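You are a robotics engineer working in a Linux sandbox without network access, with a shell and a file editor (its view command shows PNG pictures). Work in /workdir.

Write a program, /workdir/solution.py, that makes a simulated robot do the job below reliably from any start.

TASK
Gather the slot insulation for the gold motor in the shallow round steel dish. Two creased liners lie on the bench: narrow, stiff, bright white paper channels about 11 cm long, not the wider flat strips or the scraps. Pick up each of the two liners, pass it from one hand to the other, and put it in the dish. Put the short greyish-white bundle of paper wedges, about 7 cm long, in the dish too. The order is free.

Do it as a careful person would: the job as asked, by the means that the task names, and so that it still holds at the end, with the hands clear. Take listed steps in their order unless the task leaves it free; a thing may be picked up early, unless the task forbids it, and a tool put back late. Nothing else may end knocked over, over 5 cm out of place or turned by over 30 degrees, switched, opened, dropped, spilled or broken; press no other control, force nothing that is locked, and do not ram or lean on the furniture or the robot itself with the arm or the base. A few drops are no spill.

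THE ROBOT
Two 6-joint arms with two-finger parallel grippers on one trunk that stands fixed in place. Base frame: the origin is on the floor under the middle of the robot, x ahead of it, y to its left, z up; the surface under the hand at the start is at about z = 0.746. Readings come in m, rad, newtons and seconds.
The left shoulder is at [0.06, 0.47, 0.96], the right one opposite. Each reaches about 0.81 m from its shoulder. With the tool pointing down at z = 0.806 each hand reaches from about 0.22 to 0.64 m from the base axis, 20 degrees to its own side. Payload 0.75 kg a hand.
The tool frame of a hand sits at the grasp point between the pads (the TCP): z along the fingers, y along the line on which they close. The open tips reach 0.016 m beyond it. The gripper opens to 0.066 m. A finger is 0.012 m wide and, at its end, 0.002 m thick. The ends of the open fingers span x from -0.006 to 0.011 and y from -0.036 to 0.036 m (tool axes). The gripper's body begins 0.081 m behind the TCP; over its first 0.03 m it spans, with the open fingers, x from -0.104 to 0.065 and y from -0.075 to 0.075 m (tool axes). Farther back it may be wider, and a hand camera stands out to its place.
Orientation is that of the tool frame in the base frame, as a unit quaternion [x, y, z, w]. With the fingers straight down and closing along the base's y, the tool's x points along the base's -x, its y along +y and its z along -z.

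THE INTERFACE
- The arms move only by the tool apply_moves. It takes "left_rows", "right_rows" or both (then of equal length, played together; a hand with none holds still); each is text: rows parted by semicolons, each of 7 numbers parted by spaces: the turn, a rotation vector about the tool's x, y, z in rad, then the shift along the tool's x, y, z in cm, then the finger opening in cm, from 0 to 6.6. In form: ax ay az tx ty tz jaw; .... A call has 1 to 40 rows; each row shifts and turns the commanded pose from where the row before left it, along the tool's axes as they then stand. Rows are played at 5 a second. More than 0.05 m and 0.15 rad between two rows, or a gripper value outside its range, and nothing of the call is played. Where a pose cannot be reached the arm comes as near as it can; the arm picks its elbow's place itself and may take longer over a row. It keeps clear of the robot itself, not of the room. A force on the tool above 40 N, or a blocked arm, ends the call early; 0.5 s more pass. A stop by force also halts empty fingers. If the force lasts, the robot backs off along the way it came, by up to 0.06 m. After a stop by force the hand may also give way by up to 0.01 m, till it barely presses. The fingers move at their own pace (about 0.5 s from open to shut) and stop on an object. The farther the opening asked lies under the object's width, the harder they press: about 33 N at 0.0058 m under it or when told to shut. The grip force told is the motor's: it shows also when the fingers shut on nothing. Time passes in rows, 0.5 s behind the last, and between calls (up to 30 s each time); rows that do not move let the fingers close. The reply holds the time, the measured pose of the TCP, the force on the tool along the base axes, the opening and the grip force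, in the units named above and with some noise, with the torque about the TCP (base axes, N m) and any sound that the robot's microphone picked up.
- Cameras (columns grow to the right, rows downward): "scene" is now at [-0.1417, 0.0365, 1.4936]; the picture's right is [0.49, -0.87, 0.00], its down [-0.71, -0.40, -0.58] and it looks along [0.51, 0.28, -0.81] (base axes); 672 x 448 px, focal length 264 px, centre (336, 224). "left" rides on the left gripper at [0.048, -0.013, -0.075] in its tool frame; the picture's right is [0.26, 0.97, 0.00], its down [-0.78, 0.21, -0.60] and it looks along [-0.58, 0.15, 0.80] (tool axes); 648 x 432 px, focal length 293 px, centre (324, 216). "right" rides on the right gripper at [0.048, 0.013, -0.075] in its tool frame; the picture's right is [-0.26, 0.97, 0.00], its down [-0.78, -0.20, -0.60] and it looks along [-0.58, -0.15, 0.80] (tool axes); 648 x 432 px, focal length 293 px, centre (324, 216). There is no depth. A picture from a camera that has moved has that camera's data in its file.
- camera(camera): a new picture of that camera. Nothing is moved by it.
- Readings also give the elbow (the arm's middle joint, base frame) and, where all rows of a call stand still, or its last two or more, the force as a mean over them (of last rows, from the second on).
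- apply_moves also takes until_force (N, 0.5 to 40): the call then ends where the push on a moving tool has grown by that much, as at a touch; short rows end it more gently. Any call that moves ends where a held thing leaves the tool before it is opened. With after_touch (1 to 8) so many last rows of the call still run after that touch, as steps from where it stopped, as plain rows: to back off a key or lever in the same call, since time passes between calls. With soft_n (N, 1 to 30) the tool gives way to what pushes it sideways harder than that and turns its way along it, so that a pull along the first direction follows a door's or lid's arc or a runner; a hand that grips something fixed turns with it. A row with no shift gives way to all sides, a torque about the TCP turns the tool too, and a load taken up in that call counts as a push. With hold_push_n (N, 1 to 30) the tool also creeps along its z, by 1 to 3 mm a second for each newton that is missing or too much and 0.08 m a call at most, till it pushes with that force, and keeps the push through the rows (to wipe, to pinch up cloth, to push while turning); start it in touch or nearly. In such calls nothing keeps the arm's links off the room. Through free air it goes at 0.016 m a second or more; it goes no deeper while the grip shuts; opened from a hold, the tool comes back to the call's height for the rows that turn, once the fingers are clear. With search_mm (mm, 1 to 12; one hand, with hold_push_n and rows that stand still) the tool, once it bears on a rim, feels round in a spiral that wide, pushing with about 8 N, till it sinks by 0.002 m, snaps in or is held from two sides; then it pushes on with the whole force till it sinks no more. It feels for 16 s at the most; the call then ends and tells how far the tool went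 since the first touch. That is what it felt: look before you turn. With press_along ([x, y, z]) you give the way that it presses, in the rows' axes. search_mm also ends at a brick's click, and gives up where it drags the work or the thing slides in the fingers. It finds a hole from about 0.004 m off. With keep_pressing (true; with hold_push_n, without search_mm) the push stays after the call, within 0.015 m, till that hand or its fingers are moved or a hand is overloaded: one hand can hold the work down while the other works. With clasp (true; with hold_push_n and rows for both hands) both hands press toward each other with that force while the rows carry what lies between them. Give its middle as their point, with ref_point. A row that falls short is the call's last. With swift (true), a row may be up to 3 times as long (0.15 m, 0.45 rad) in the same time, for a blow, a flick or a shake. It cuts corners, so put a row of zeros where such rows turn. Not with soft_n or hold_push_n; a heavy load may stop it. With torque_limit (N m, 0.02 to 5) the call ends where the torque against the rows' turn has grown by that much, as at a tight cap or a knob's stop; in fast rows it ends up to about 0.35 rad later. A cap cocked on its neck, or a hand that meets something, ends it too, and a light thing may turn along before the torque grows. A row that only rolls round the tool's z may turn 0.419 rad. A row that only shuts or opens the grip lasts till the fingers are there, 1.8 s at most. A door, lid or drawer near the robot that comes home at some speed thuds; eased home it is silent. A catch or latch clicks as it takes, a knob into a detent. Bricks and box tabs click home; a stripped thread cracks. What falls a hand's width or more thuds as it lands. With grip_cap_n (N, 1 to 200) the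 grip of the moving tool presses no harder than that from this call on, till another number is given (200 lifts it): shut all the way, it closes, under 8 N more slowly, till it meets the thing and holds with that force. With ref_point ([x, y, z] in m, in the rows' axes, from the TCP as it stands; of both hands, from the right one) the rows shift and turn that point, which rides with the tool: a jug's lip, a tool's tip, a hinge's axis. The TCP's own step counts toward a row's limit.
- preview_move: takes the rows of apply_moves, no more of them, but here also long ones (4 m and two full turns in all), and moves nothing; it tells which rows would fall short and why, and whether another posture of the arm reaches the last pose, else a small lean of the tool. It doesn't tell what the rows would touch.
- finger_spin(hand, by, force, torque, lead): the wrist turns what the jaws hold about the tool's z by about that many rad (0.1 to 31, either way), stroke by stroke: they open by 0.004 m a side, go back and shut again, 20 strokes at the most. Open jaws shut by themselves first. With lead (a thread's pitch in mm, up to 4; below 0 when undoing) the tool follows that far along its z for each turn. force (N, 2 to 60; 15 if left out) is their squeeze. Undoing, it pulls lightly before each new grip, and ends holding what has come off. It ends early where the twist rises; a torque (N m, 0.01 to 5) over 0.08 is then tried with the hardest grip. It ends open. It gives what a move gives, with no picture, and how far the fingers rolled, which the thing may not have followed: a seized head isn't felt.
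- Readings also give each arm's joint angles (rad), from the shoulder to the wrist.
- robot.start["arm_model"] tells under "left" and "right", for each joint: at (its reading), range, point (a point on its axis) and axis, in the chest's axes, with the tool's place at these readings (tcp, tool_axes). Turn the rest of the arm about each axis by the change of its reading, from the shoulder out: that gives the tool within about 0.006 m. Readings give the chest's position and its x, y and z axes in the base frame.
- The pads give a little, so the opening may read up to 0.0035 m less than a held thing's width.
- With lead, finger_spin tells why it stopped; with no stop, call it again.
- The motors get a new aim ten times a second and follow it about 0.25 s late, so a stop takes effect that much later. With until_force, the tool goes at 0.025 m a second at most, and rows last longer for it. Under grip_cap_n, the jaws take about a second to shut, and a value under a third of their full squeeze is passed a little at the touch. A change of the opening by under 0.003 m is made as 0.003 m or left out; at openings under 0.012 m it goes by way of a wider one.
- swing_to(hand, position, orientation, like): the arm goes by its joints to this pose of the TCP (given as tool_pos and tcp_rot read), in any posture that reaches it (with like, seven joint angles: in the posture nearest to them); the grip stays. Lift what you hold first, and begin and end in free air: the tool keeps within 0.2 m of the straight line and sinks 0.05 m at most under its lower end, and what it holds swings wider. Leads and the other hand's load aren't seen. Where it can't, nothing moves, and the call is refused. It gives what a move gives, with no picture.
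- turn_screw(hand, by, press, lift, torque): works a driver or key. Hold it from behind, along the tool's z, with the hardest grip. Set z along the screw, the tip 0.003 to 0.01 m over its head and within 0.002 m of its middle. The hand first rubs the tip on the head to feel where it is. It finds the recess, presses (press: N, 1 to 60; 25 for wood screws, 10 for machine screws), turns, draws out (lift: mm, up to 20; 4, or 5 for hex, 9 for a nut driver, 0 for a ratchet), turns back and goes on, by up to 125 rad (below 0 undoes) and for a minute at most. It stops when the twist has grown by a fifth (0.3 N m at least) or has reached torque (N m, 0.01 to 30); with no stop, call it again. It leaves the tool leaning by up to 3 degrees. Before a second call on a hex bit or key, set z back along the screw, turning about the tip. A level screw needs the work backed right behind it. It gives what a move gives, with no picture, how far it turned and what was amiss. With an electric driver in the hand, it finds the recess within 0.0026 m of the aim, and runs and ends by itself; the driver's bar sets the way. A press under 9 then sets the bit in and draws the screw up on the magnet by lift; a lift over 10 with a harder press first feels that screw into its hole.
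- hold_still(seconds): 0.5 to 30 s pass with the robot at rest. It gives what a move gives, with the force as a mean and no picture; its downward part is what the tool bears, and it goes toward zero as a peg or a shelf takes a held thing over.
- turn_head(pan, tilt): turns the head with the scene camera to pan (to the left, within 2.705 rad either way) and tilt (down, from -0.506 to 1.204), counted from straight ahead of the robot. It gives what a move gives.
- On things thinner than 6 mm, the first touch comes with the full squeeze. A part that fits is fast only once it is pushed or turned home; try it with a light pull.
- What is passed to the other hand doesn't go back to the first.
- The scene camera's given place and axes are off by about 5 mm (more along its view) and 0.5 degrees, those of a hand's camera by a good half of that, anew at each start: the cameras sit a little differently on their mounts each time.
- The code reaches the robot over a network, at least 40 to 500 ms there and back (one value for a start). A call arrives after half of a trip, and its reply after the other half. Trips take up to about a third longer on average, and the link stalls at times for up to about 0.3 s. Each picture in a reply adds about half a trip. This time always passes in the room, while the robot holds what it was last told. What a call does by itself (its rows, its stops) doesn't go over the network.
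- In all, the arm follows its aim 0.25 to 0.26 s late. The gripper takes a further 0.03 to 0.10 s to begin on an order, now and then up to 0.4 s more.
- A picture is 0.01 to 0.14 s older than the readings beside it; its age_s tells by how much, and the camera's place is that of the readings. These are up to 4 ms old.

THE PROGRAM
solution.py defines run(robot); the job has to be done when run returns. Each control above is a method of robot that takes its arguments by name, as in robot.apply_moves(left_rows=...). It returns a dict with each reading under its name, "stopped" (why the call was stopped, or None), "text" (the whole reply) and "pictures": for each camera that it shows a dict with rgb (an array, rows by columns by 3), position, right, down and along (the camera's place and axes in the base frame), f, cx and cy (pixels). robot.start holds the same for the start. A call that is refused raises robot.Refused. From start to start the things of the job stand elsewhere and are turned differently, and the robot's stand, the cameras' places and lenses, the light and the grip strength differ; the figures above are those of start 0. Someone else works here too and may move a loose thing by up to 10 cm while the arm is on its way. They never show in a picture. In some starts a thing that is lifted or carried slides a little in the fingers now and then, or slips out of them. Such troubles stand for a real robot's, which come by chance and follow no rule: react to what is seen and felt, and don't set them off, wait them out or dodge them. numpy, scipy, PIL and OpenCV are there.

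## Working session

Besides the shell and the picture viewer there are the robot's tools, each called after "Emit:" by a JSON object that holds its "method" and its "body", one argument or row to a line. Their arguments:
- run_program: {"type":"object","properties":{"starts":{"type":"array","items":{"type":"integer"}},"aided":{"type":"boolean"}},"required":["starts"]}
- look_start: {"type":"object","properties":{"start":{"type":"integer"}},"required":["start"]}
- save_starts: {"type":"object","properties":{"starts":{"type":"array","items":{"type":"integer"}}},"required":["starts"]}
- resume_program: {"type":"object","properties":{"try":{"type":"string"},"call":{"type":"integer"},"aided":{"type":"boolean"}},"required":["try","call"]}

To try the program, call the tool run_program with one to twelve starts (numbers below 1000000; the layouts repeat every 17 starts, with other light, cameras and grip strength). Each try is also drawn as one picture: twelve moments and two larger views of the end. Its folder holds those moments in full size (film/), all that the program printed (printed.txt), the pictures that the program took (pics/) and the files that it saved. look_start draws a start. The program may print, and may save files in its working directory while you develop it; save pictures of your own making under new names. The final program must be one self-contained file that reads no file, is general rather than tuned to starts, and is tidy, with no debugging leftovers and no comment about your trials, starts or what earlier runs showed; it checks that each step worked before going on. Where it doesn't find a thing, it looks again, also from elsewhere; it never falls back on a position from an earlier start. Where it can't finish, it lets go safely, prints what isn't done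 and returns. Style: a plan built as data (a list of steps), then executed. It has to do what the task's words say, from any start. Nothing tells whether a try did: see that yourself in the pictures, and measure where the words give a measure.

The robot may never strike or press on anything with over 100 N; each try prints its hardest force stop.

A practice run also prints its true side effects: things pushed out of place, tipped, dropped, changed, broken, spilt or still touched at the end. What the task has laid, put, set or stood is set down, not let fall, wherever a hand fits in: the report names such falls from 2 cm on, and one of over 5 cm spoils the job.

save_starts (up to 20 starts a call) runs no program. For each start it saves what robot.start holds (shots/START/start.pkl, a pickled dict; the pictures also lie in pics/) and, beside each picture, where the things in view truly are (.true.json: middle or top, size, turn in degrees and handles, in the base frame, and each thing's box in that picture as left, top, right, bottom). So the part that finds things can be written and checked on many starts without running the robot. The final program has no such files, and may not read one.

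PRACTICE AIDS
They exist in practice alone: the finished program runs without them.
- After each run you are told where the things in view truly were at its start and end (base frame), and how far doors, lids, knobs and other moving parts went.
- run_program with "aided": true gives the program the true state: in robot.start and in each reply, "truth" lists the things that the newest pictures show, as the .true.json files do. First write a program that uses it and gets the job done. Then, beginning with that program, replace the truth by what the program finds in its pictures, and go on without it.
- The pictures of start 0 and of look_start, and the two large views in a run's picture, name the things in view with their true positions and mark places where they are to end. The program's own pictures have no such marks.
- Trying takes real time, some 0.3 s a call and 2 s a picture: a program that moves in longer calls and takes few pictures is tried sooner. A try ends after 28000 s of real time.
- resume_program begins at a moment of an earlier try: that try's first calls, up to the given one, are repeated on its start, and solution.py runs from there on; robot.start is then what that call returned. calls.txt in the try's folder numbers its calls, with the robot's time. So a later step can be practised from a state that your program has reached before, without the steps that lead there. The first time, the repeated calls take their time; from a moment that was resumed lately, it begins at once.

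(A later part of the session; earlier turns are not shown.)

```bash
cd /workdir && ls runs | tail -15 && wc -l src/*.py && ls runs/035_start4009 && cat runs/035_start4009/printed.txt | head -40
```

```text
032_start10009
033_start10009
033_start3004
034_start10009
034_start3005
035_start10009
035_start4001
035_start4002
035_start4003
035_start4004
035_start4005
035_start4006
035_start4007
035_start4008
035_start4009
   51 src/00_head.py
   67 src/10_geometry.py
  231 src/20_arm.py
  105 src/30_shapes.py
  364 src/40_vision.py
  123 src/50_scene.py
  220 src/60_choices.py
  333 src/70_steps.py
  122 src/80_plan.py
 1616 total
adds.pkl
calls.txt
film
film.png
log.pkl
notes.txt
ov001.jpg
ov002.jpg
ov003.jpg
ov004.jpg
ov005.jpg
ov006.jpg
ov007.jpg
ov008.jpg
ov009.jpg
ov010.jpg
ov011.jpg
ov012.jpg
ov013.jpg
ov014.jpg
ov015.jpg
ov016.jpg
ov017.jpg
ov018.jpg
ov019.jpg
ov020.jpg
ov021.jpg
ov022.jpg
ov023.jpg
ov024.jpg
ov025.jpg
ov026.jpg
ov027.jpg
ov028.jpg
ov029.jpg
ov030.jpg
ov031.jpg
ov032.jpg
ov033.jpg
ov034.jpg
ov035.jpg
ov036.jpg
ov037.jpg
ov038.jpg
ov039.jpg
ov040.jpg
pics
printed.txt
solution.py
Setback in hand_over: the liner is not where the left hand looked for it
Setback in hand_over: the left hand missed the liner
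Setback in hand_over: the liner is not where the left hand looked for it
Setback in hand_over: the liner is not where the left hand looked for it
Setback in hand_over: the liner is not where the left hand looked for it
Setback in hand_over: the liner is not where the left hand looked for it
Setback in hand_over: the liner is not where the left hand looked for it
Setback in hand_over: the liner is not where the left hand looked for it
Setback in hand_over: the liner is not where the left hand looked for it
Setback in hand_over: the liner is not where the left hand looked for it
Setback in hand_over: the liner is not where the left hand looked for it
Setback in hand_over: the liner is not where the left hand looked for it
Not done: a liner is not in the dish; a wedge bundle is not in the dish; a liner was not passed over.
```

```bash
cd /workdir && cat src/70_steps.py
```

```text
# ---------------------------------------------------------------- finding the things

def head_view(scene, pan, tilt):
    scene.link.call("turn_head", pan=pan, tilt=tilt)
    return View(scene.link.picture("scene"))


def views_of_bench(scene):
    """Views from ever more places: the head's, also to each side past that arm, then the hands'."""
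    yield head_view(scene, 0.0, 0.95)
    yield from (arm.view() for arm in scene.arms if arm.load)
    side = scene.link.robot.start["head pan, tilt"][0] if scene.dish is None else scene.middle[1]
    arms = sorted(scene.arms, key=lambda arm: -arm.outward * side)
    for arm in arms:
        arm.home = arm.aside
        go_home(scene, arm)
        yield head_view(scene, 0.75 * arm.outward, 0.8)
    for arm, turn in product(arms, (np.pi, 1.5, -1.5)):
        if not arm.load:
            x, y = scene.middle - arm.chain.shoulder[:2]
            travel(scene, arm, pose(arm.chain.shoulder, (0, 0, np.arctan2(y, x))) @ lying((0.4, 0, 0.04), turn))
            view = arm.view()
            go_home(scene, arm)
            yield view


def assign(scene, shape, places):
    """Gives the places seen to the things of a shape that are sought, each as near as can be to where it was."""
    def count(place, others):
        return sum(gap(place, other)[0] < 0.035 for other in others)

    def strayed(thing, place):
        return 0.0 if thing.pose is None else gap(thing.pose, place)[0]

    taken = [thing.pose for thing in scene.loose() if thing.found]
    pairs = [(0.02 * rank + strayed(thing, place), place, thing)
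             for rank, place in enumerate(places) if count(place, scene.tried) < MOST_TRIES
             for thing in scene.loose() if thing.shape is shape and strayed(thing, place) < MOST_STRAY]
    for _, place, thing in sorted(pairs, key=itemgetter(0)):
        if not thing.found and not count(place, taken):
            thing.pose, thing.found = place, True
            scene.bench_points.append(carry(place, shape.points))
            taken.append(place)


def survey(scene):
    """Finds the dish, the can and whatever is still to be gathered.

    A liner on the robot's plate stays known. What left a hand over the dish, and isn't beside it, is in it.
    """
    loaded, dish = any(arm.load for arm in scene.arms), None
    for thing in scene.loose():
        thing.found = thing.on_ledge
    for index, view in enumerate(views_of_bench(scene)):
        patches = pale_patches(view, scene.bench)
        dish = dish_among(patches, view, scene.bench, scene.dish) if dish is None else dish
        if dish is None:
            continue
        scene.dish = lying(dish[:3, 3], 0)
        scene.bench_points.append(dish[:3, 3])
        can = None if loaded or view.arm else find_can(view, scene.bench, dish)
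        scene.can = scene.can if can is None else can
        for shape in LINER, BUNDLE:
            assign(scene, shape, bars_among(patches, view, shape, dish))
        for thing in scene.loose():
            if not thing.found and thing.pose is not None and gap(thing.pose, dish)[0] < DISH.rim_radius:
                thing.pose, thing.in_dish = pose((0, 0, -thing.shape.half[2])), True
        note("survey", index, "dish", scene.dish[:3, 3] * 1e3, "can", scene.can is not None and scene.can * 1e3, *[t.pose[:2, 3] * 1e3 if t.found else None for t in scene.loose()])  #DEV
        if loaded or all(thing.found for thing in scene.loose()) and (scene.can is not None or index >= 2):
            return
    if dish is None:
        raise Setback("the dish was not found")


# ---------------------------------------------------------------- the steps

def travel(scene, arm, target):
    scene.goals.append((arm, target))
    arm.follow(scene.path(arm, target))
    note("travel", arm.side, "arch", scene.arch, "off", (arm.tool - target)[:3, 3] * 1e3, np.degrees(arm.posture))  #DEV


def go_home(scene, arm):
    if not arm.load:
        arm.opening = FULL_OPENING
    if gap(arm.tool, arm.home)[0] > 0.03:
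        travel(scene, arm, arm.home)
        arm.swing(arm.home)


def get_ready(scene):
    """Takes both arms out of the head's view, and measures how their cameras sit."""
    for arm in scene.arms:
        arm.view(scene.link.robot.start["pictures"][arm.side])
        arm.swing(arm.home)
        arm.view()


def aim(track, relative):
    """The reading at which the true tool stands at `relative` on a tracked thing."""
    return track.pose @ relative @ inv(track.skew)


def reached(arm, track):
    """Where the true tool stands on a tracked thing."""
    return inv(track.pose) @ arm.tool @ track.skew


def look(arm, track):
    """Adds a view to a track, and insists that the thing is where it was."""
    reach, swing = (0.012, 0.04) if track.matches else (0.055, 0.2)
    view = arm.view()
    if arm.load:
        view.hide(carry(inv(arm.load.grip), arm.load.shape.points), 8)
    seen = track.add(view, reach, swing * (track.shape is not DISH))
    if not seen:
        raise Setback(f"the {track.shape.name} is not where the {arm.side} hand looked for it")
    return view


def take_hold(arm, thing, grip):
    """Notes how the shut fingers hold a thing: they have centred it and squared it to themselves."""
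    note("closed", arm.side, arm.width * 1e3, arm.link.readings[f"{arm.side}_grip_force"])  #DEV
    if not arm.holds(thing.shape):
        raise Setback(f"the {arm.side} hand missed the {thing.shape.name}")
    along, _, depth = carry(grip, FINGER_TIP)
    lean = np.arctan2(-grip[2, 0], grip[2, 2])
    arm.load, thing.grip = thing, shifted(pinch(along * np.sign(grip[1, 1]), 0, lean), (0, 0, depth))


def check_hold(arm):
    if not arm.holds(arm.load.shape):
        raise Setback(f"the {arm.load.shape.name} has left the {arm.side} hand")


def look_at_load(arm):
    """Sees how a liner lies in the fingers by now, as it may have slid. The bundle has room to spare."""
    check_hold(arm)
    thing = arm.load
    if thing.shape is LINER:
        view = arm.view()
        view.anchor = np.eye(4)
        shape = LINER_BACK if thing.passed_to is arm else LINER
        track = Track(shape, inv(thing.grip), (0.008, 0.0003, 0.003), (0.04, 0.08, 0.02), skew_doubt=0.003)
        if track.add(view, 0.012) and track.support > SURE_SUPPORT:
            thing.grip = inv(track.pose)


def hover(scene, arm, thing, grip, opening):
    """Brings a hand over a thing that lies free, and begins to follow the thing by that hand's camera."""
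    scene.tried.append(thing.pose)
    travel(scene, arm, thing.pose @ grip @ FAR_LOOK)
    track = Track(thing.shape, thing.pose, (0.02, 0.02, 0.012), (0.03, 0.025, 0.1))
    look(arm, track)
    if thing.shape is BUNDLE and track.overrun() > 0.3:
        scene.tried += [thing.pose] * MOST_TRIES
        thing.pose, thing.found = None, False
        raise Setback(f"this is too long to be the {BUNDLE.name}")
    arm.opening = opening
    arm.settle(aim(track, grip @ NEAR_LOOK), tolerance=0.006)
    look(arm, track)
    thing.pose = track.pose
    return track


def go_down(arm, track, grip):
    """Lowers the fingers to a pose on a tracked thing, and anew if they are seen to have come down off it."""
    height = track.shape.half[2]
    down = pose((0, 0, -overhang(track.shape, grip, arm.opening))) @ grip
    for _ in range(3):
        arm.settle(raised(aim(track, down), 0.03), tolerance=0.006)
        arm.sink(aim(track, down), 2 * height + 0.006)
        look(arm, track)
        arm.lower(aim(track, down))
        look(arm, track)
        note("touch", (reached(arm, track) - down)[:3, 3] * 1e3, "grip", np.degrees(turn_between(np.eye(4), grip)))  #DEV
        if (np.abs(reached(arm, track) - down)[:3, 3] < (0.005, 0.4 * PICK_ROOM, height)).all():
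            return


def draw_nearer(scene, arm, thing):
    """Puts the finger tips down behind a liner that lies too far out to be pinched, and slides it nearer."""
    grip = required(grip_to_rake(scene, arm, thing), "draw the liner nearer")
    go_down(arm, hover(scene, arm, thing, grip, opening=0.0), grip)
    arm.line(shifted(arm.tool, rake_pull(arm, thing)), pace=0.004)
    arm.view()  #DEV
    arm.line(raised(arm.tool, LIFT))
    go_home(scene, arm)


def pick_up(scene, arm, thing, destination):
    """Homes in on a thing, goes down around it, grips and lifts."""
    shape, what = thing.shape, f"pick up the {thing.shape.name}"
    grip = required(grip_to_pick(scene, arm, thing, destination), what)
    track = hover(scene, arm, thing, grip, opening=2 * shape.half[1] + PICK_ROOM)
    go_down(arm, track, required(grip_to_pick(scene, arm, thing, destination, grip, track.skew), what))
    if shape is LINER and not thing.on_ledge:
        scene.bench = track.pose[2, 3] - shape.half[2]
    arm.grip(0.0)
    for _ in range(5):
        if arm.width > 2 * shape.half[1] + 0.002:
            arm.play([raised(arm.command, 0.002)] * 4)
    take_hold(arm, thing, reached(arm, track))
    arm.line(raised(arm.tool, LIFT), pace=0.015)
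    check_hold(arm)


def hand_over(scene, taker, thing):
    """The giver holds a liner out; the taker homes in on its middle and grips; the giver lets go."""
    giver = scene.other(taker)
    grip = required(grip_to_take(scene, taker, thing), "take the liner over")
    place = required(place_to_meet(scene, giver, thing, grip), "hand the liner over")
    note("meet", place[:3, 3] * 1e3, np.degrees(heading(place)), "lean", np.degrees(np.arcsin(-grip[2, 0])))  #DEV
    travel(scene, giver, place @ thing.grip)
    offered = giver.tool @ inv(thing.grip) @ OVERTURN
    travel(scene, taker, offered @ grip @ TAKER_LOOK)
    track = Track(LINER_BACK, offered, (0.02,) * 3, (0.07, 0.07, 0.07))
    look(taker, track)
    taker.opening = 2 * LINER.half[1] + TAKE_ROOM
    for stage, tolerance in (NEAR_LOOK, 0.005), (np.eye(4), 0.002):
        taker.settle(aim(track, grip @ stage), tolerance)
        look(taker, track)
    if gap(taker.tool, aim(track, grip))[0] > 0.0015:
        taker.settle(aim(track, grip), tolerance=0.0012)
    note("take", (inv(aim(track, grip)) @ taker.tool)[:3, 3] * 1e3, np.degrees(turn_between(aim(track, grip), taker.tool)))  #DEV
    taker.grip(0.0)
    take_hold(taker, thing, reached(taker, track))
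    giver.load, thing.passed_to = None, taker
    giver.grip(2 * LINER.half[1] + TAKE_ROOM)
    giver.line(giver.tool @ BACK_OFF)
    go_home(scene, giver)
    check_hold(taker)


def release(scene, arm):
    """Opens just enough to let the load go, and takes the hand away."""
    arm.load = None
    arm.grip(arm.width + RELEASE_ROOM)
    arm.line(raised(arm.tool, LIFT), pace=0.012)
    arm.view()  #DEV
    go_home(scene, arm)


def home_in(arm, track, place):
    """Brings the load down to a place on a tracked thing, or till the hand touches. Tells where it got to."""
    thing = arm.load
    look(arm, track)
    look_at_load(arm)
    arm.settle(raised(aim(track, place @ thing.grip), 0.07), tolerance=0.005)
    for height in 0.035, 0.018:
        look(arm, track)
        arm.sink(aim(track, place @ thing.grip), height)
    arm.lower(aim(track, place @ thing.grip))
    check_hold(arm)
    note("placed", (reached(arm, track) @ inv(thing.grip))[:3, 3] * 1e3, "wanted", place[:3, 3] * 1e3, np.degrees(arm.posture))  #DEV
    return (reached(arm, track) @ inv(thing.grip))[:3, 3]


def put_in_dish(scene, arm, thing):
    """Homes in on the dish by the hand's camera, lowers the thing till the hand touches, and lets go."""
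    shape = thing.shape
    place = required(place_in_dish(scene, arm, thing), f"put the {shape.name} in the dish")
    travel(scene, arm, vantage(scene, arm, scene.dish @ place @ thing.grip, DISH_LOOK))
    track = Track(DISH, scene.dish, (0.02, 0.02, 0.012), (0.02, 0.02, 0.001))
    middle = home_in(arm, track, place)
    scene.dish = lying(track.pose[:3, 3], 0)
    if norm(middle - place[:3, 3]) > 0.018:
        raise Setback(f"the {shape.name} did not get down into the dish")
    resting = carry(place, shape.points)[:, 2].max() - shape.half[2]
    thing.pose, thing.in_dish = pose((*place[:2, 3], resting), (0, 0, heading(place))), True
    release(scene, arm)


def lay_on_bench(scene, arm, thing, picker):
    """Lays a held thing back on the bench, within the reach of the hand that is to pick it up."""
    place = required(place_on_bench(scene, arm, thing, picker), f"lay the {thing.shape.name} down")
    note("lay", place[:3, 3] * 1e3, np.degrees(heading(place)))  #DEV
    travel(scene, arm, raised(place @ thing.grip, LIFT))
    arm.sink(place @ thing.grip, 0.03)
    arm.lower(raised(place @ thing.grip, -0.03))
    thing.pose = place
    release(scene, arm)


def lay_on_ledge(scene, arm, thing):
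    """Lays a liner on the robot's plate, for when no part of the bench is within both hands' reach."""
    place = required(place_on_ledge(scene, arm, thing), f"lay the {thing.shape.name} down")
    travel(scene, arm, raised(place @ thing.grip, LIFT))
    edge = lying((PLATE_FRONT, 0, PLATE_TOP), 0)
    x, _, z = home_in(arm, Track(LEDGE, edge, (0.015, 0.001, 0.005), (0.005, 0.005, 0.02)), inv(edge) @ place)
    if x > -0.7 * LEDGE_INSET or z < -0.012:
        raise Setback("the liner did not get onto the robot's plate")
    thing.pose = place
    release(scene, arm)


def confirm(scene):
    """Looks over the bench once more: what lies close beside the dish has not been gathered after all."""
    view = next(views_of_bench(scene))
    patches = pale_patches(view, scene.bench)
    for shape in LINER, BUNDLE:
        gathered = [thing for thing in scene.things if thing.shape is shape]
        for place in bars_among(patches, view, shape, scene.dish) if all(thing.in_dish for thing in gathered) else ():
            if gap(place, scene.dish)[0] < MOST_STRAY:
                gathered[-1].pose, gathered[-1].in_dish = place, False
                raise Setback(f"a {shape.name} lies beside the dish")


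def back_off(scene, arm):
    """Takes a hand straight away from its work, opening it first if it is empty."""
    if not arm.load:
        arm.grip(max(arm.opening, arm.width + RELEASE_ROOM))
    if arm.tool[2, 2] < -0.5:
        ground = PLATE_TOP if arm.tool[0, 3] < PLATE_FRONT + 0.06 else scene.bench
        arm.play([raised(arm.command, height) for height in np.arange(0, ground + LIFT - arm.tool[2, 3], 0.015)])
    elif not arm.load:
        arm.line(arm.tool @ BACK_OFF)
    arm.swing(arm.command)


def withdraw(scene):
    """After a setback: notes what has been dropped, frees empty hands and takes them out of the way."""
    scene.link.call("hold_still", seconds=1.0)
    for arm in scene.arms:
        if arm.load and not arm.holds(arm.load.shape):
            arm.load.pose, arm.load = lying((*arm.tool[:2, 3], scene.bench), 0), None
    for arm in sorted(scene.arms, key=lambda arm: bool(arm.load)):
        with suppress(Setback):
            back_off(scene, arm)
        if not arm.load:
            go_home(scene, arm)
```

```bash
cd /workdir && cat src/80_plan.py; cat src/00_head.py
```

```text
# ---------------------------------------------------------------- the plan

class Step(NamedTuple):
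    action: Callable
    arguments: tuple = ()


# For each action that moves a thing: what chooses its pose, and which of the thing's poses that is.
CHOOSERS = {
    draw_nearer: (place_nearer, "pose"),
    pick_up: (grip_to_pick, "grip"),
    hand_over: (grip_to_take, "grip"),
    put_in_dish: (place_in_dish, "pose"),
    lay_on_bench: (place_on_bench, "pose"),
    lay_on_ledge: (place_on_ledge, "pose"),
}


def ways_to_fetch(scene, arm, thing, destination):
    """Each way to get a thing into a hand: straight, or after it has been laid or drawn within reach."""
    helper, straight = scene.other(arm), [Step(pick_up, (arm, thing, destination))]
    by_bench = [Step(pick_up, (helper, thing, None)), Step(lay_on_bench, (helper, thing, arm))]
    by_ledge = [Step(pick_up, (helper, thing, place_on_ledge)), Step(lay_on_ledge, (helper, thing))]
    yield 0.0, straight
    yield 2 * DETOUR_COST, [Step(draw_nearer, (arm, thing))] + straight
    if not thing.passed_to:
        yield DETOUR_COST, by_bench + straight
        yield 3 * DETOUR_COST, by_ledge + straight
        yield 3.5 * DETOUR_COST, [Step(draw_nearer, (helper, thing))] + by_ledge + straight


def ways_to_gather(scene, thing):
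    """Each way to get a thing into the dish, with what its detours cost. A liner is never passed back."""
    for arm in [thing.passed_to] if thing.passed_to else scene.arms:
        put = Step(put_in_dish, (arm, thing))
        if thing.shape is BUNDLE or thing.passed_to:
            for cost, steps in ways_to_fetch(scene, arm, thing, place_in_dish):
                yield cost / 2, steps + [put]
        if thing.shape is LINER:
            for cost, steps in ways_to_fetch(scene, scene.other(arm), thing, None):
                yield cost + 2 * DETOUR_COST * bool(thing.passed_to), steps + [Step(hand_over, (arm, thing)), put]


def best_way(scene, thing):
    """The cheapest way for a thing from where it is now, found by following it from choice to choice."""
    def foresee(steps):
        before, total = (thing.pose, thing.grip), 0.0
        for action, arguments in steps[:-1] or steps:
            chooser, outcome = CHOOSERS[action]
            cost, chosen = chooser(scene, *arguments)
            total += cost
            if chosen is None:
                break
            setattr(thing, outcome, chosen)
        thing.pose, thing.grip = before
        return total

    holder, ways = scene.holder(thing), ways_to_gather(scene, thing)
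    if holder:
        ways = [(cost, rest) for cost, (first, *rest) in ways if first.action is pick_up and holder in first.arguments]
    return cheapest(ways, foresee)


def laying_down(scene):
    """The steps that empty the hands safely."""
    return [Step(lay_on_bench, (arm, arm.load, arm)) if place_on_bench(scene, arm, arm.load, arm).cost < np.inf
            else Step(lay_on_ledge, (arm, arm.load)) for arm in scene.arms if arm.load]


def make_plan(scene):
    """The steps for all that can be done now: what is in a hand first, the bundle last.

    A liner that is drawn nearer has to be found anew, so the plan ends with that step.
    """
    remaining, plan = copy(scene), []
    while pending := [thing for thing in remaining.things if thing.found and not thing.in_dish]:
        ways = {thing: best_way(remaining, thing) for thing in pending}
        first = min(pending, key=lambda thing: (not scene.holder(thing), ways[thing].cost + 99 * (thing.shape is BUNDLE)))
        note("plan", scene.things.index(first), ways[first].cost)  #DEV
        plan += ways[first].option or (laying_down(scene) if scene.holder(first) else [])
        remaining.things = [thing for thing in remaining.things if thing is not first]
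    return next((plan[:index + 1] for index, step in enumerate(plan) if step.action is draw_nearer), plan)


def execute(scene, plan):
    """Carries out a plan up to its first setback; tells whether it got through."""
    for step in plan:
        note(f"{scene.link.readings['time_s']:.0f}s", step.action.__name__, *[getattr(a, "side", None) or scene.things.index(a) for a in step.arguments[:2]])  #DEV
        scene.goals = []
        try:
            step.action(scene, *step.arguments)
        except Setback as setback:
            print(f"Setback in {step.action.__name__}: {setback}")
            note("SETBACK", setback)  #DEV
            scene.shunned += scene.goals
            return False
    return True


def report(scene):
    undone = [f"a {thing.shape.name} is not in the dish" for thing in scene.things if not thing.in_dish]
    undone += ["a liner was not passed over" for thing in scene.things if thing.shape is LINER and not thing.passed_to]
    print(f"Not done: {'; '.join(undone)}." if undone else "Both liners and the wedge bundle are in the dish.")


def run(robot):
    scene = Scene(robot)
    smooth, idle_rounds = execute(scene, [Step(get_ready)]), 0
    for _ in range(MOST_PLANS):
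        smooth = execute(scene, [Step(withdraw)] * (not smooth) + [Step(survey)])
        if smooth:
            plan = make_plan(scene)
            idle_rounds = 0 if plan else idle_rounds + 1
            smooth = execute(scene, plan + [Step(confirm)])
        if idle_rounds == 2 or smooth and all(thing.in_dish for thing in scene.things):
            break
    if not smooth:
        execute(scene, [Step(withdraw)])
        execute(scene, laying_down(scene))
    report(scene)


"""Gathers two creased slot liners and a bundle of wedges in the steel dish.

The head camera finds the things. Every grasp, hand-over and set-down is then steered by fitting
the thing's outline in the pictures of the hand that acts, since the arms' readings are only rough.
"""
import re
from contextlib import suppress
from copy import copy, deepcopy
from dataclasses import dataclass
from functools import cache
from itertools import product
from operator import itemgetter
from typing import Callable, NamedTuple

import cv2
import numpy as np
from numpy.linalg import inv, norm
from scipy.ndimage import map_coordinates, maximum_filter1d
from scipy.optimize import least_squares
from scipy.spatial.distance import cdist
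from scipy.spatial.transform import Rotation

# The robot. Lengths are in m, angles in rad, forces in N.
ROW_SHIFT, ROW_TURN, CALL_ROWS = 0.048, 0.145, 40
FULL_OPENING = 0.066
FINGER_TIP = np.array([0.0025, 0.0, 0.016])
PLATE_FRONT, PLATE_SIDE, PLATE_TOP, PLATE_GUARD = 0.1755, 0.58, 0.833, 0.008
LEAST_BEND = 0.25
FRICTION_LEAD = np.array([0.003, 0.004, 0.005, 0.004, 0.004, 0.004])
USUAL_SAG = np.array([0.0, 0.028, 0.007, 0.0, 0.0, 0.0])
MOST_LEAD = np.array([0.012, 0.085, 0.04, 0.025, 0.03, 0.025])
JOINT_SLACK = np.array([0.001, 0.001, 0.0015, 0.004, 0.003, 0.006])
TOUCH_STEP, TOUCH_FORCE, USUAL_DRAG, MOST_LAG = 0.003, 3.5, 5.5, 0.03
GRIP_FORCE = 16
TOOL_PLAY = 0.001
HOME_OFFSET, ASIDE_YAW = (0.27, 0.0, 0.12), 0.8
ROUGH_BENCH = 0.75
WORK_RADIUS, MOST_STRAY, MOST_TRIES, HAND_VIEW_DOUBT = 0.3, 0.2, 4, 0.05
DETOUR_COST, RETRY_COST, MOST_PLANS = 7.0, 1.0, 12
JOINT_PACE = np.array([0.05, 0.05, 0.07, 0.1, 0.09, 0.09])
LIFTING_JOINTS = np.array([(0, 1, 0, 0, 0, 0), (0, 1, 0, 0, -1, 0)])
CAN_DOUBT, LIGHT_ALLOWANCE, CLUTTER_HEIGHT, TRAVEL_ROOM, LIFT = 0.012, 0.008, 0.03, 0.04, 0.1

# The pictures: the least rise over two pixels at an edge, and the share of an outline that has to show.
EDGE_RISE, LEAST_SUPPORT, SURE_SUPPORT = 8, 0.55, 0.72


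class Setback(Exception):
    """A step did not work out; the plan has to be made anew."""
```

```bash
cd /workdir && grep -n -v "^ *$" runs/035_start4009/notes.txt | cut -c1-200 | sed -n 1,140p | grep -n -i -E "pick_up|hand_over|SETBACK|closed|meet|take|touch|plan|survey|add|track" | head -80
```

```text
4:4:  4 4s survey
5:5:  6 survey 0 dish [475.1 -15.1 763.2] can [ 539.1 -279.1  750. ] [287.2 109.3] None [ 409.6 -170.8]
7:7: 10 survey 1 dish [475.1 -15.1 763.2] can [ 539.1 -271.1  750. ] [287.2 109.3] None [ 409.6 -170.8]
9:9: 14 survey 2 dish [475.1 -15.1 763.2] can [ 539.1 -271.1  750. ] [287.2 109.3] [206.1 -17.4] [ 409.6 -170.8]
10:10: 14 plan 0 1.34
11:11: 14 plan 1 2.95
12:12: 14 plan 2 2.07
13:13: 14 23s pick_up left 0
20:20: 26 touch [-0.  -1.4 -1.6] grip [  0.   0. 180.]
21:21: 27 closed left 14.1 16.0
22:22: 28 66s hand_over right 0
23:23: 28 meet [300.   50.  962.8] 15.0 lean -24.0
29:29: 38 take [ 0.4 -0.9  0.4] [ 0.2  0.1 -0.1]
30:30: 39 closed right 14.1 16.1
41:41: 66 150s pick_up right 1
48:48: 81 touch [-0.3  0.2 -1.2] grip [ 35.9  -0.  176.4]
49:49: 82 closed right 14.3 13.7
50:50: 83 182s hand_over left 1
51:51: 83 meet [300.   50.  961.1] -45.0 lean -32.0
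55:55: 86 SETBACK the liner is not where the left hand looked for it
58:58: 93 211s survey
59:59: 95 survey 0 dish [478.5 -18.9 756.4] can [ 539.1 -271.1  750. ] None
60:60: 95 plan 1 2.84
61:61: 95 212s hand_over left 1
62:62: 95 meet [ 300.    50.  1001.1] -15.0 lean -32.0
68:68:109 take [-2.2  3.5 -0.1] [-0.3 -0.6  0.2]
69:69:110 closed left 0.0 9.3
70:70:110 SETBACK the left hand missed the liner
73:73:117 263s survey
75:75:125 survey 2 dish [480.5  -7.  753.4] can [ 539.1 -271.1  750. ] [ 410.8 -162.7]
76:76:125 plan 1 2.72
77:77:125 plan 2 2.1
78:78:125 281s hand_over left 1
79:79:125 meet [ 300.    -0.  1001.1] 15.0 lean -28.0
84:84:132 SETBACK the liner is not where the left hand looked for it
87:87:140 331s survey
88:88:142 survey 0 dish [480.  -15.7 756.2] can [ 539.1 -271.1  750. ] [ 419.7 -172.8]
89:89:142 plan 1 2.81
90:90:142 plan 2 2.23
91:91:142 332s hand_over left 1
92:92:142 meet [300.   -0.  961.1] -30.0 lean -32.0
98:98:151 SETBACK the liner is not where the left hand looked for it
101:101:158 390s survey
102:102:160 survey 0 dish [481.9 -15.9 754.8] can [ 539.1 -271.1  750. ] None
103:103:160 plan 1 2.86
104:104:160 391s hand_over left 1
105:105:160 meet [ 300.    50.  1001.1] 0.0 lean -32.0
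110:110:165 SETBACK the liner is not where the left hand looked for it
113:113:172 429s survey
114:114:174 survey 0 dish [475.8 -12.3 753.4] can [ 539.1 -271.1  750. ] [ 421.8 -172.9]
115:115:174 plan 1 2.74
116:116:174 plan 2 2.32
117:117:174 430s hand_over left 1
118:118:174 meet [ 340.  -100.  1001.1] -45.0 lean -28.0
123:123:180 SETBACK the liner is not where the left hand looked for it
126:126:188 475s survey
127:127:190 survey 0 dish [483.3 -16.4 753.9] can [ 539.1 -271.1  750. ] [ 418.5 -173. ]
128:128:190 plan 1 2.9
129:129:190 plan 2 2.26
130:130:190 477s hand_over left 1
131:131:190 meet [ 260.    -0.  1001.1] 30.0 lean -32.0
136:136:197 SETBACK the liner is not where the left hand looked for it
139:139:205 543s survey
140:140:207 survey 0 dish [479.4 -14.7 755.6] can [ 539.1 -271.1  750. ] [ 419.5 -173. ]
```

```bash
cd /workdir && cat src/40_vision.py
```

```text
# ---------------------------------------------------------------- seeing

def sample(image, pixels):
    return map_coordinates(image, [pixels[..., 1], pixels[..., 0]], order=1, mode="nearest")


class View:
    """One picture. Its camera sits at `mount` on `anchor`, which for a hand is the tool as read."""

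    def __init__(self, picture, arm=None):
        self.arm = arm
        self.rgb = np.asarray(picture["rgb"], np.float32)
        self.focal = picture["f"]
        self.centre = np.array([picture["cx"], picture["cy"]]) - 0.5
        self.anchor, self.mount = camera_pose(picture), np.eye(4)
        self.grey = cv2.GaussianBlur(self.rgb.mean(axis=2), (0, 0), 0.8 if arm else 0.5)
        self.shown = np.pad(np.ones(np.subtract(self.grey.shape, 6), np.float32), 3)
        if arm:
            self.anchor = self.anchor @ inv(arm.mount)
            self.mount = shifted(arm.mount, arm.mount_error)
            self.grey = cv2.morphologyEx(self.grey, cv2.MORPH_CLOSE, disc(2))
            for finger in finger_points(arm.width):
                for first in range(0, len(finger) - 4, 4):
                    self.hide(finger[first:first + 8], 2 if arm.mount_support > 0.4 else 10)

    def hide(self, points, margin):
        """Marks what lies behind a convex body that rides on the anchor."""
        hull = cv2.convexHull(self.project(points, self.mount).clip(-9999, 9999).round().astype(np.int32))
        cv2.fillConvexPoly(self.shown, hull, 0)
        cv2.polylines(self.shown, [hull], True, 0, 2 * margin)

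    @property
    def camera(self):
        return self.anchor @ self.mount

    def project(self, points, camera):
        seen = carry(inv(camera), points)
        return seen[..., :2] / np.maximum(seen[..., 2:], 1e-3) * self.focal + self.centre

    def edge_lines(self, points, tangents, camera):
        """Where edge points lie in the picture, and the edges' normals there."""
        pixels = self.project(points, camera)
        along = self.project(points + tangents * 1e-4, camera) - pixels
        return pixels, along[:, ::-1] * (-1, 1) / (norm(along, axis=1, keepdims=True) + 1e-12)

    def slopes(self, blur):
        smooth = cv2.GaussianBlur(self.grey, (0, 0), blur)
        return np.dstack(np.gradient(smooth)[::-1]) * blur * np.sqrt(2 * np.pi)

    def snap(self, pixels, normals, reach, innermost=False):
        """An edge within `reach` of each pixel, and how steep it is.

        It is the one that brightens most along the normal, or the innermost of all marked ones.
        """
        offsets = np.arange(-reach, reach + 0.01, 0.25)
        line = pixels[:, None] + offsets[:, None] * normals[:, None]
        rise = sample(self.grey, line + normals[:, None]) - sample(self.grey, line - normals[:, None])
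        merit = rise * (1 - 0.3 * (offsets / max(reach, 6)) ** 2)
        if innermost:
            rise = np.abs(rise)
            marked = rise > np.maximum(EDGE_RISE, 0.25 * rise.max(axis=1, keepdims=True))
            merit = np.where(marked & (rise == maximum_filter1d(rise, 9)) & (offsets < reach - 0.1), offsets, -np.inf)
        best = merit.argmax(axis=1)
        rows = np.arange(len(pixels))
        return line[rows, best], rise[rows, best] * (np.abs(offsets[best]) < reach - 0.1)


def disc(radius):
    return cv2.getStructuringElement(cv2.MORPH_ELLIPSE, (2 * radius + 1,) * 2)


def slide(slopes, pixels, normals, parts, reach):
    """Slides an outline over a picture's slopes. Gives the shifts and how well all parts match at each."""
    reach = int(reach) // 2 * 2 + 2
    height, width = slopes.shape[:2]
    padded = np.pad(slopes, ((2 * reach + 1,) * 2, (2 * reach + 1,) * 2, (0, 0)))
    corners = np.clip(pixels, -reach - 1, (width + reach, height + reach)).round().astype(int) + reach + 1
    scores = np.zeros((parts.max() + 1, reach + 1, reach + 1), np.float32)
    for (u, v), normal, part in zip(corners, normals.astype(np.float32), parts):
        rise = padded[v:v + 2 * reach + 1:2, u:u + 2 * reach + 1:2] @ normal
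        scores[part] += np.tanh(rise / 50) / np.count_nonzero(parts == part)
    steps = np.arange(-reach, reach + 1, 2)
    return np.dstack(np.meshgrid(steps, steps)).reshape(-1, 2), np.sqrt(scores.clip(0.01)).mean(axis=0).ravel()


def measure_mount(view, arm):
    """How far a hand's camera sits from its given place, by its finger tips, and how much of them showed."""
    points, tangents = finger_edges(arm.width)
    slopes, trials = view.slopes(2.0), []
    for ahead in np.arange(-0.009, 0.0091, 0.003):
        pixels, normals = view.edge_lines(points, tangents, arm.mount @ pose((0, 0, ahead)))
        shifts, scores = slide(slopes, pixels, normals, np.arange(len(points)) // 10, 32)
        trials.append((scores.max(), pixels + shifts[scores.argmax()], normals))
    _, pixels, normals = max(trials, key=lambda trial: trial[0])
    error = np.zeros(3)
    for reach in (5, 3, 2):
        found, rise = view.snap(pixels, normals, reach)

        def misses(offset):
            off = ((view.project(points, shifted(arm.mount, offset)) - found) * normals).sum(axis=1)
            return np.r_[off[rise > EDGE_RISE], offset / 0.004]

        error = least_squares(misses, error, loss="cauchy", x_scale=0.001).x
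        pixels, normals = view.edge_lines(points, tangents, shifted(arm.mount, error))
    fits = (rise > EDGE_RISE) & (np.abs(((pixels - found) * normals).sum(axis=1)) < 1.2)
    return error, fits.reshape(2, -1).mean(axis=1).min()


class Match(NamedTuple):
    """Points of a shape, and the edges in a view that they should lie on."""
    view: View
    points: np.ndarray
    pixels: np.ndarray
    normals: np.ndarray


class Track:
    """A resting thing, followed through the views of one camera.

    The state holds the thing's shift and turn from the guess, the turn of the true tool from the
    read one, the thing's stretch in length and girth, and the play of the tool in each view.
    """

    def __init__(self, shape, guess, shift_doubt, turn_doubt, skew_doubt=0.05):
        self.shape, self.guess, self.matches = shape, guess, []
        self.doubt = np.r_[shift_doubt, turn_doubt, [skew_doubt] * 3, shape.size_doubt]
        self.state = np.zeros(len(self.doubt))

    def pose_in(self, state):
        return shifted(self.guess @ pose(turn=state[3:6]), state[:3])

    @property
    def pose(self):
        return self.pose_in(self.state)

    @property
    def skew(self):
        return pose(turn=self.state[6:9])

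    def eye(self, state, view, index):
        """The camera of a view in the thing's frame."""
        return inv(self.pose_in(state)) @ view.anchor @ pose(state[11 + 3 * index:][:3], state[6:9]) @ view.mount

    def sized(self, state, points):
        return points * (1 + state[[9, 9, 10] if self.shape is DISH else [9, 10, 10]])

    def expect(self, state, view):
        eye = self.eye(state, view, len(self.matches))
        points, tangents, parts = self.shape.outline(eye[:3, 3])
        pixels, normals = view.edge_lines(self.sized(state, points), tangents, eye)
        normals *= np.sign(((view.project(points.mean(axis=0), eye) - pixels) * normals).sum(axis=1, keepdims=True))
        return Match(view, points, pixels, -normals if self.shape is LEDGE else normals), parts

    def misses(self, state, match, index):
        pixels = match.view.project(self.sized(state, match.points), self.eye(state, match.view, index))
        return ((pixels - match.pixels) * match.normals).sum(axis=1) / self.shape.roughness

    def agreement(self, state, match, index):
        return 1 / (1 + (self.misses(state, match, index) / 1.5) ** 4)

    def solve(self, state, doubt, matches):
        def terms(trial):
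            off = np.concatenate([self.misses(trial, match, index) for index, match in enumerate(matches)])
            return np.r_[0.8 * np.sign(off) * np.sqrt(np.log1p(off * off)), trial / doubt]

        return least_squares(terms, state, x_scale=doubt, max_nfev=15, ftol=1e-3).x

    def candidates(self, state, view, reach, swing):
        """The likeliest places of the outline, within `reach` and `swing` of where it is expected."""
        ray = self.pose[:3, 3] - view.camera[:3, 3]
        pixel_reach = min(reach / norm(ray) * view.focal, 150)
        slopes = view.slopes(2.0) * view.shown[..., None]

        def best_place(ahead, turn):
            trial = state.copy()
            trial[:3] += ray * ahead
            trial[5] += turn
            match, parts = self.expect(trial, view)
            shifts, scores = slide(slopes, match.pixels, match.normals, parts, pixel_reach)
            scores -= 0.04 * (norm(shifts, axis=1) / pixel_reach) ** 2
            return scores.max(), trial, match._replace(pixels=match.pixels + shifts[scores.argmax()])

        found = [max((best_place(ahead, turn) for turn in spread(swing, 0.045)), key=itemgetter(0))
                 for ahead in spread(reach / norm(ray), 0.035)]
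        least = 0.75 * max(score for score, _, _ in found)
        return [(state, self.expect(state, view)[0])] + [(trial, match) for score, trial, match in found if score > least]

    def refine(self, state, doubt, match):
        """Draws an outline onto the picture's edges. Gives the share of it that they bear out."""
        view = match.view
        for reach in (6, 4, 3, 2 + self.shape.roughness / 2):
            found, rise = view.snap(match.pixels, match.normals, reach, innermost=self.shape is LINER_BACK)
            shown = sample(view.shown, match.pixels) > 0.5
            good = shown & (rise > EDGE_RISE)
            if good.sum() < 12:
                return 0.0, state, None
            kept = Match(view, match.points[good], found[good], match.normals[good])
            state = self.solve(state, doubt, self.matches + [kept])
            match = self.expect(state, view)[0]
        borne = np.tanh(rise[good] / (1.5 * EDGE_RISE)) * self.agreement(state, kept, len(self.matches))
        return borne.sum() / max(shown.sum(), 24), state, kept

    def add(self, view, reach, swing=0.0):
        """Looks for the thing in one more view; tells whether it is there."""
        state, doubt = np.r_[self.state, 0, 0, 0], np.r_[self.doubt, [TOOL_PLAY] * 3]

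        def merit(support, trial, _):
            earlier = sum(self.agreement(trial, match, index).mean() for index, match in enumerate(self.matches))
            return support + earlier - 0.003 * norm(trial / doubt) ** 2

        fits = [self.refine(trial, doubt, match) for trial, match in self.candidates(state, view, reach, swing)]
        support, state, match = max(fits, key=lambda fit: merit(*fit))
        self.trace = (view, support, state, doubt, len(self.matches))  #DEV
        self.support = support
        if support < LEAST_SUPPORT or np.abs(state / doubt).max() > 4.5:
            return False
        self.state, self.doubt = state, doubt
        self.matches.append(match)
        return True

    def overrun(self):
        """How clearly a bar goes on past the ends of its outline in the first view, from 0 to 1."""
        view, (length, width, _) = self.matches[0].view, self.shape.half
        beyond = np.linspace(length + 0.018, length + 0.04, 12)
        stretches = np.linspace(-0.8, 0.8, 12) * length, beyond, -beyond
        points = [[[(x, y, 0) for y in (0, -width - 0.012, width + 0.012)] for x in stretch] for stretch in stretches]
        pixels = view.project(np.array(points), self.eye(self.state, view, 0))
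        grey, shown = sample(view.grey, pixels), sample(view.shown, pixels[:, :, 0])
        within, *past = np.median((grey[..., 0] - grey[..., 1:].max(axis=-1)) * shown, axis=1)
        return np.clip(max(past) / max(within, 4 * EDGE_RISE), 0, 1)


def spread(reach, step):
    """Values from -reach to reach, no more than `step` apart."""
    return np.linspace(-reach, reach, 2 * int(np.ceil(reach / step)) + 1)


class Patch(NamedTuple):
    """A pale patch on the bench, as seen from above. `bias` tells how far from half its contrast it is outlined."""
    centre: np.ndarray
    yaw: float
    length: float
    width: float
    whiteness: float
    tint: float
    cut_end: int
    bias: float


def pale_patches(view, bench):
    """The patches that stand out pale from the bench around them."""
    cell, height = 0.0015, bench + 0.006
    x, y = np.meshgrid(np.arange(0.12, 0.9, cell), np.arange(-1.1, 1.1, cell))
    plane = np.dstack([x, y, np.full_like(x, height)])
    eye = view.camera[:3, 3]
    pixels = view.project(plane, view.camera).clip(-9999, 9999).astype(np.float32)
    rgb = cv2.GaussianBlur(cv2.remap(view.rgb, pixels, None, cv2.INTER_LINEAR), (0, 0), 0.9)
    shown = cv2.remap(view.shown, pixels, None, cv2.INTER_LINEAR) > 0.5
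    at_plate = plane + (eye - plane) * (PLATE_TOP - height) / (eye[2] - height)
    shown &= (at_plate[..., 0] > PLATE_FRONT + 0.014) | (np.abs(at_plate[..., 1]) > PLATE_SIDE)
    if not shown.any():
        return []
    grey = rgb.mean(axis=2) * shown
    white, patches = np.percentile(view.grey, 99.8), []
    for threshold in white * np.arange(0.3, 0.95, 0.035):
        _, labels, boxes, _ = cv2.connectedComponentsWithStats((grey > threshold).astype(np.uint8))
        areas = boxes[:, 4] * cell ** 2
        for label in np.flatnonzero((areas > 0.0003) & (areas < 0.022)):
            left, top, wide, tall, _ = boxes[label]
            box = np.s_[max(top - 8, 0):top + tall + 8, max(left - 8, 0):left + wide + 8]
            mask = (labels[box] == label).astype(np.uint8)
            inside, border = mask > 0, cv2.dilate(mask, disc(3)) > 0
            around = (cv2.dilate(mask, disc(7)) > 0) & ~border & shown[box]
            if around.sum() < 20:
                continue
            level, ground = np.percentile(grey[box][inside], 70), np.median(grey[box][around])
            bias = abs((threshold - ground) / max(level - ground, 1) - 0.5)
            if bias > 0.25 or level < 1.25 * ground:
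                continue
            spots = plane[box][inside]
            centre = spots.mean(axis=0)
            variances, axes = np.linalg.eigh(np.cov(spots[:, :2].T))
            width, length = np.sqrt(12 * variances.clip(1e-9))
            if areas[label] < 0.8 * width * length:
                continue
            colour = rgb[box][inside].mean(axis=0) / (rgb[box][around].mean(axis=0) + 1)
            cut = plane[box][border & ~shown[box]]
            cut_end = int(np.sign((cut.mean(axis=0) - centre)[:2] @ axes[:, 1])) if len(cut) else 0
            patches.append(Patch(centre, np.arctan2(axes[1, 1], axes[0, 1]), length, width, level / white,
                                 np.ptp(colour) / colour.mean(), cut_end, bias))
    return patches


def distinct(rated):
    """The patches from pairs of rating and patch, the lowest rated first, and only one for each spot."""
    kept = []
    for _, patch in sorted(rated, key=itemgetter(0)):
        if all(norm(patch.centre - other.centre) > 0.02 for other in kept):
            kept.append(patch)
    return kept


def bars_among(patches, view, shape, dish):
    """Poses of the patches around the dish that look like a shape, the likeliest first."""
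    length, width = 2 * shape.half[:2]
    eye, rated = view.camera[:3, 3], []
    for patch in patches:
        at_rim = patch.centre + (eye - patch.centre) * (dish[2, 3] + DISH.depth - patch.centre[2]) / (eye - patch.centre)[2]
        distance = min(norm(spot[:2] - dish[:2, 3]) for spot in (patch.centre, at_rim))
        missing = max(length - patch.length, 0) if patch.cut_end else 0
        odd = norm([(patch.length + missing - length - 0.002) / 0.006, (patch.width - width - 0.001) / 0.003,
                    (patch.whiteness - shape.whiteness) / 0.08, patch.tint / 0.07, patch.bias / 0.12,
                    missing / length / 0.25, max(distance - WORK_RADIUS, 0) / 0.04])
        if odd < 3.8 and distance > DISH.rim_radius + HAND_VIEW_DOUBT * bool(view.arm):
            whole = carry(lying(patch.centre, patch.yaw), (patch.cut_end * missing / 2, 0, 0))
            rated.append((odd, patch._replace(centre=whole)))
    bars_among.rated = rated  #DEV
    return [lying(patch.centre, patch.yaw) for patch in distinct(rated)]


def dish_among(patches, view, bench, known):
    """The pose of the dish: near where it was known to be, else at a round pale patch. None if it doesn't show."""
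    if known is None:
        round_ones = [(patch.bias, patch) for patch in patches
                      if 0.07 < patch.length < 0.16 and patch.width > 0.5 * patch.length and patch.tint < 0.25]
        spots = [(patch.centre, 0.04) for patch in distinct(round_ones)]
    else:
        spots = [(known[:3, 3] + (x, y, 0), 0.05) for x, y in product((0, -0.08, 0.08), repeat=2)]
    best, best_merit = None, SURE_SUPPORT
    for spot, reach in spots:
        guess = lying((*spot[:2], bench + DISH.floor_height), 0)
        track = Track(DISH, guess, (0.03, 0.03, 0.004), (0.02, 0.02, 0.001), skew_doubt=0.002)
        if track.add(view, reach):
            out_of_place = known is None and not bars_among(patches, view, LINER, track.pose)
            if (merit := track.support - 0.1 * out_of_place) > best_merit:
                best, best_merit = track.pose, merit
    return best


def find_can(view, bench, dish):
    """Where the tall can stands, from its dark mouth over a brown wall; None if it doesn't show."""
    grid = np.array(list(product(*[middle + spread(2 * WORK_RADIUS, 0.008) for middle in dish[:2, 3]], [bench])))
    grid = grid[grid[:, 0] > PLATE_FRONT - 0.1]
    toward = view.camera[:3, 3] - grid
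    facing = np.arctan2(toward[:, 1], toward[:, 0])[:, None]

    def ring(image, radius, height, span):
        angles = facing + np.linspace(-span, span, 16)
        points = grid[:, None] + np.dstack([radius * np.cos(angles), radius * np.sin(angles), height + 0 * angles])
        return sample(image, view.project(points, view.camera))

    logs = np.log(cv2.GaussianBlur(view.rgb, (0, 0), 1.0) + 8)
    light, warmth = logs.mean(axis=2), logs[..., 0] - logs[..., 2]
    warmth = (warmth - np.median(warmth)).clip(-0.1, 0.25)
    dark = (np.median(light) - light).clip(-0.3, 0.7)
    mouth = sum(ring(dark, share * CAN_RADIUS, CAN_HEIGHT, 3).mean(axis=1) for share in (0.4, 0.8)) / 2
    wall = sum(ring(2 * warmth + dark.clip(None, 0.2), CAN_RADIUS, height, 1.2).mean(axis=1)
               for height in (0.02, 0.08, 0.14)) / 3
    behind = ring(dark, -1.2 * CAN_RADIUS, CAN_HEIGHT, 1.6).mean(axis=1)
    score = (mouth + wall - 0.5 * behind.clip(0)) * ring(view.shown, CAN_RADIUS, CAN_HEIGHT, 3).min(axis=1)
    find_can.score = score.max()  #DEV
    return grid[score.argmax()] if score.max() > 1.0 else None
```

```bash
cd /workdir && sed -n 41,72p runs/035_start4009/notes.txt | cut -c1-220; cat dev/ov.py | head -30
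```

```text
 66 150s pick_up right 1
 68 travel right arch 0.16 off [-0.7 -1.7 -2.6] [ 55.  -55.8  88.7  19.1  55.3 -88.7]
 69 #12 liner ok 0.92 d [ 0.5  2.9 -9.1] r [ 0.1 -0.1 -9.3] skew [ 0.8 -1.2  2.1] sz [ 0.  -1.3] play [-0.   0.  -0.1]
 71 #13 liner ok 0.78 d [ -0.3   3.  -10.4] r [ 0.2  0.2 -9.7] skew [ 0.6 -1.   2. ] sz [-0. -1.] play [ 0.1 -0.  -0. ]
 74 #14 liner ok 0.76 d [ -1.9   2.9 -11.1] r [  0.2   0.6 -11.3] skew [ 0.7 -1.1  0.5] sz [-0.1 -0.5] play [ 0.4 -0.3 -0.2]
 80 lower [0.2 0.4 1. ] lag 5.48 Fz 10.0 4.3
 81 #15 liner ok 0.76 d [ -2.4   3.1 -11.2] r [  0.4   0.8 -11.6] skew [ 0.8 -1.3  0.2] sz [-0.1 -0.3] play [ 0.4 -0.  -0.1]
 81 touch [-0.3  0.2 -1.2] grip [ 35.9  -0.  176.4]
 82 closed right 14.3 13.7
 83 182s hand_over left 1
 83 meet [300.   50.  961.1] -45.0 lean -32.0
 84 travel right arch 0.08 off [ 3.5 -0.9 -0.3] [ 57.6 -54.4 109.8 -12.  -55.7 -82.9]
 85 travel left arch 0.0 off [-0.7 -0.5 -3.5] [-26.5 -52.2 106.2 -88.2  90.6  53.8]
 86 #16 liner NO 0.54 d [ 1.2 10.6 22.3] r [-1.3 -3.9 -4.2] skew [0.7 2.1 1.5] sz [ 0.  -4.5] play [-0.   0.1  0. ]
 86 SETBACK the liner is not where the left hand looked for it
 86 196s withdraw
 91 travel left arch 0.0 off [0.4 0.1 2.8] [ 46.  -95.8  92.3  -0.2  93.    0.2]
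 93 211s survey
 95 survey 0 dish [478.5 -18.9 756.4] can [ 539.1 -271.1  750. ] None
 95 plan 1 2.84
 95 212s hand_over left 1
 95 meet [ 300.    50.  1001.1] -15.0 lean -32.0
 96 travel right arch 0.0 off [-1.   0.8 -0. ] [ 44.3 -50.1  90.1 -65.  -63.  -46.6]
 97 travel left arch 0.0 off [-2.1  0.4 -1.8] [ -41.1  -75.1  133.8   51.5  -68.9 -113.4]
 98 #17 liner ok 0.7 d [50.5  5.7 -7.5] r [ 2.4 -1.3 -3.1] skew [-0.5  1.9  2. ] sz [-0.  -5.8] play [ 0.1 -0.   0. ]
100 #18 liner ok 0.56 d [ 62.   -9.8 -13.6] r [-0.7 -2.8 -4.1] skew [-1.6  3.4  0.6] sz [-0.  -0.6] play [ 0.2 -0.2 -0.2]
105 #19 liner ok 0.56 d [64.7 -5.9 -7.2] r [ 0.3 -4.9 -1.9] skew [2.7 1.1 1.2] sz [-0.1 -4.5] play [0.6 1.1 0.3]
109 take [-2.2  3.5 -0.1] [-0.3 -0.6  0.2]
110 closed left 0.0 9.3
110 SETBACK the left hand missed the liner
110 248s withdraw
115 travel left arch 0.0 off [ 3.5  3.  10. ] [ 46.2 -96.1  91.2  -0.6  92.5  -0.2]
import sys,glob,cv2,numpy as np
run=sys.argv[1];cols=int(sys.argv[2]);sc=float(sys.argv[3]);ns=[]
for a in sys.argv[4:]:
    p=list(map(int,a.split('-')));ns+=range(p[0],p[-1]+1)
fs=sorted(glob.glob(f'runs/{run}*/**/ov*.jpg',recursive=True))
if ns: fs=[f for f in fs if int(f[-7:-4]) in ns]
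ims=[cv2.resize(cv2.imread(f),(int(648*sc),int(432*sc)),interpolation=cv2.INTER_AREA) for f in fs];ims+=[ims[0]*0]*(-len(ims)%cols)
cv2.imwrite('pics/v.png',np.vstack([np.hstack(ims[i:i+cols]) for i in range(0,len(ims),cols)]))
```

```bash
cd /workdir && python dev/ov.py 035_start4009 3 1.0 12-20
```

```text
(no output)
```

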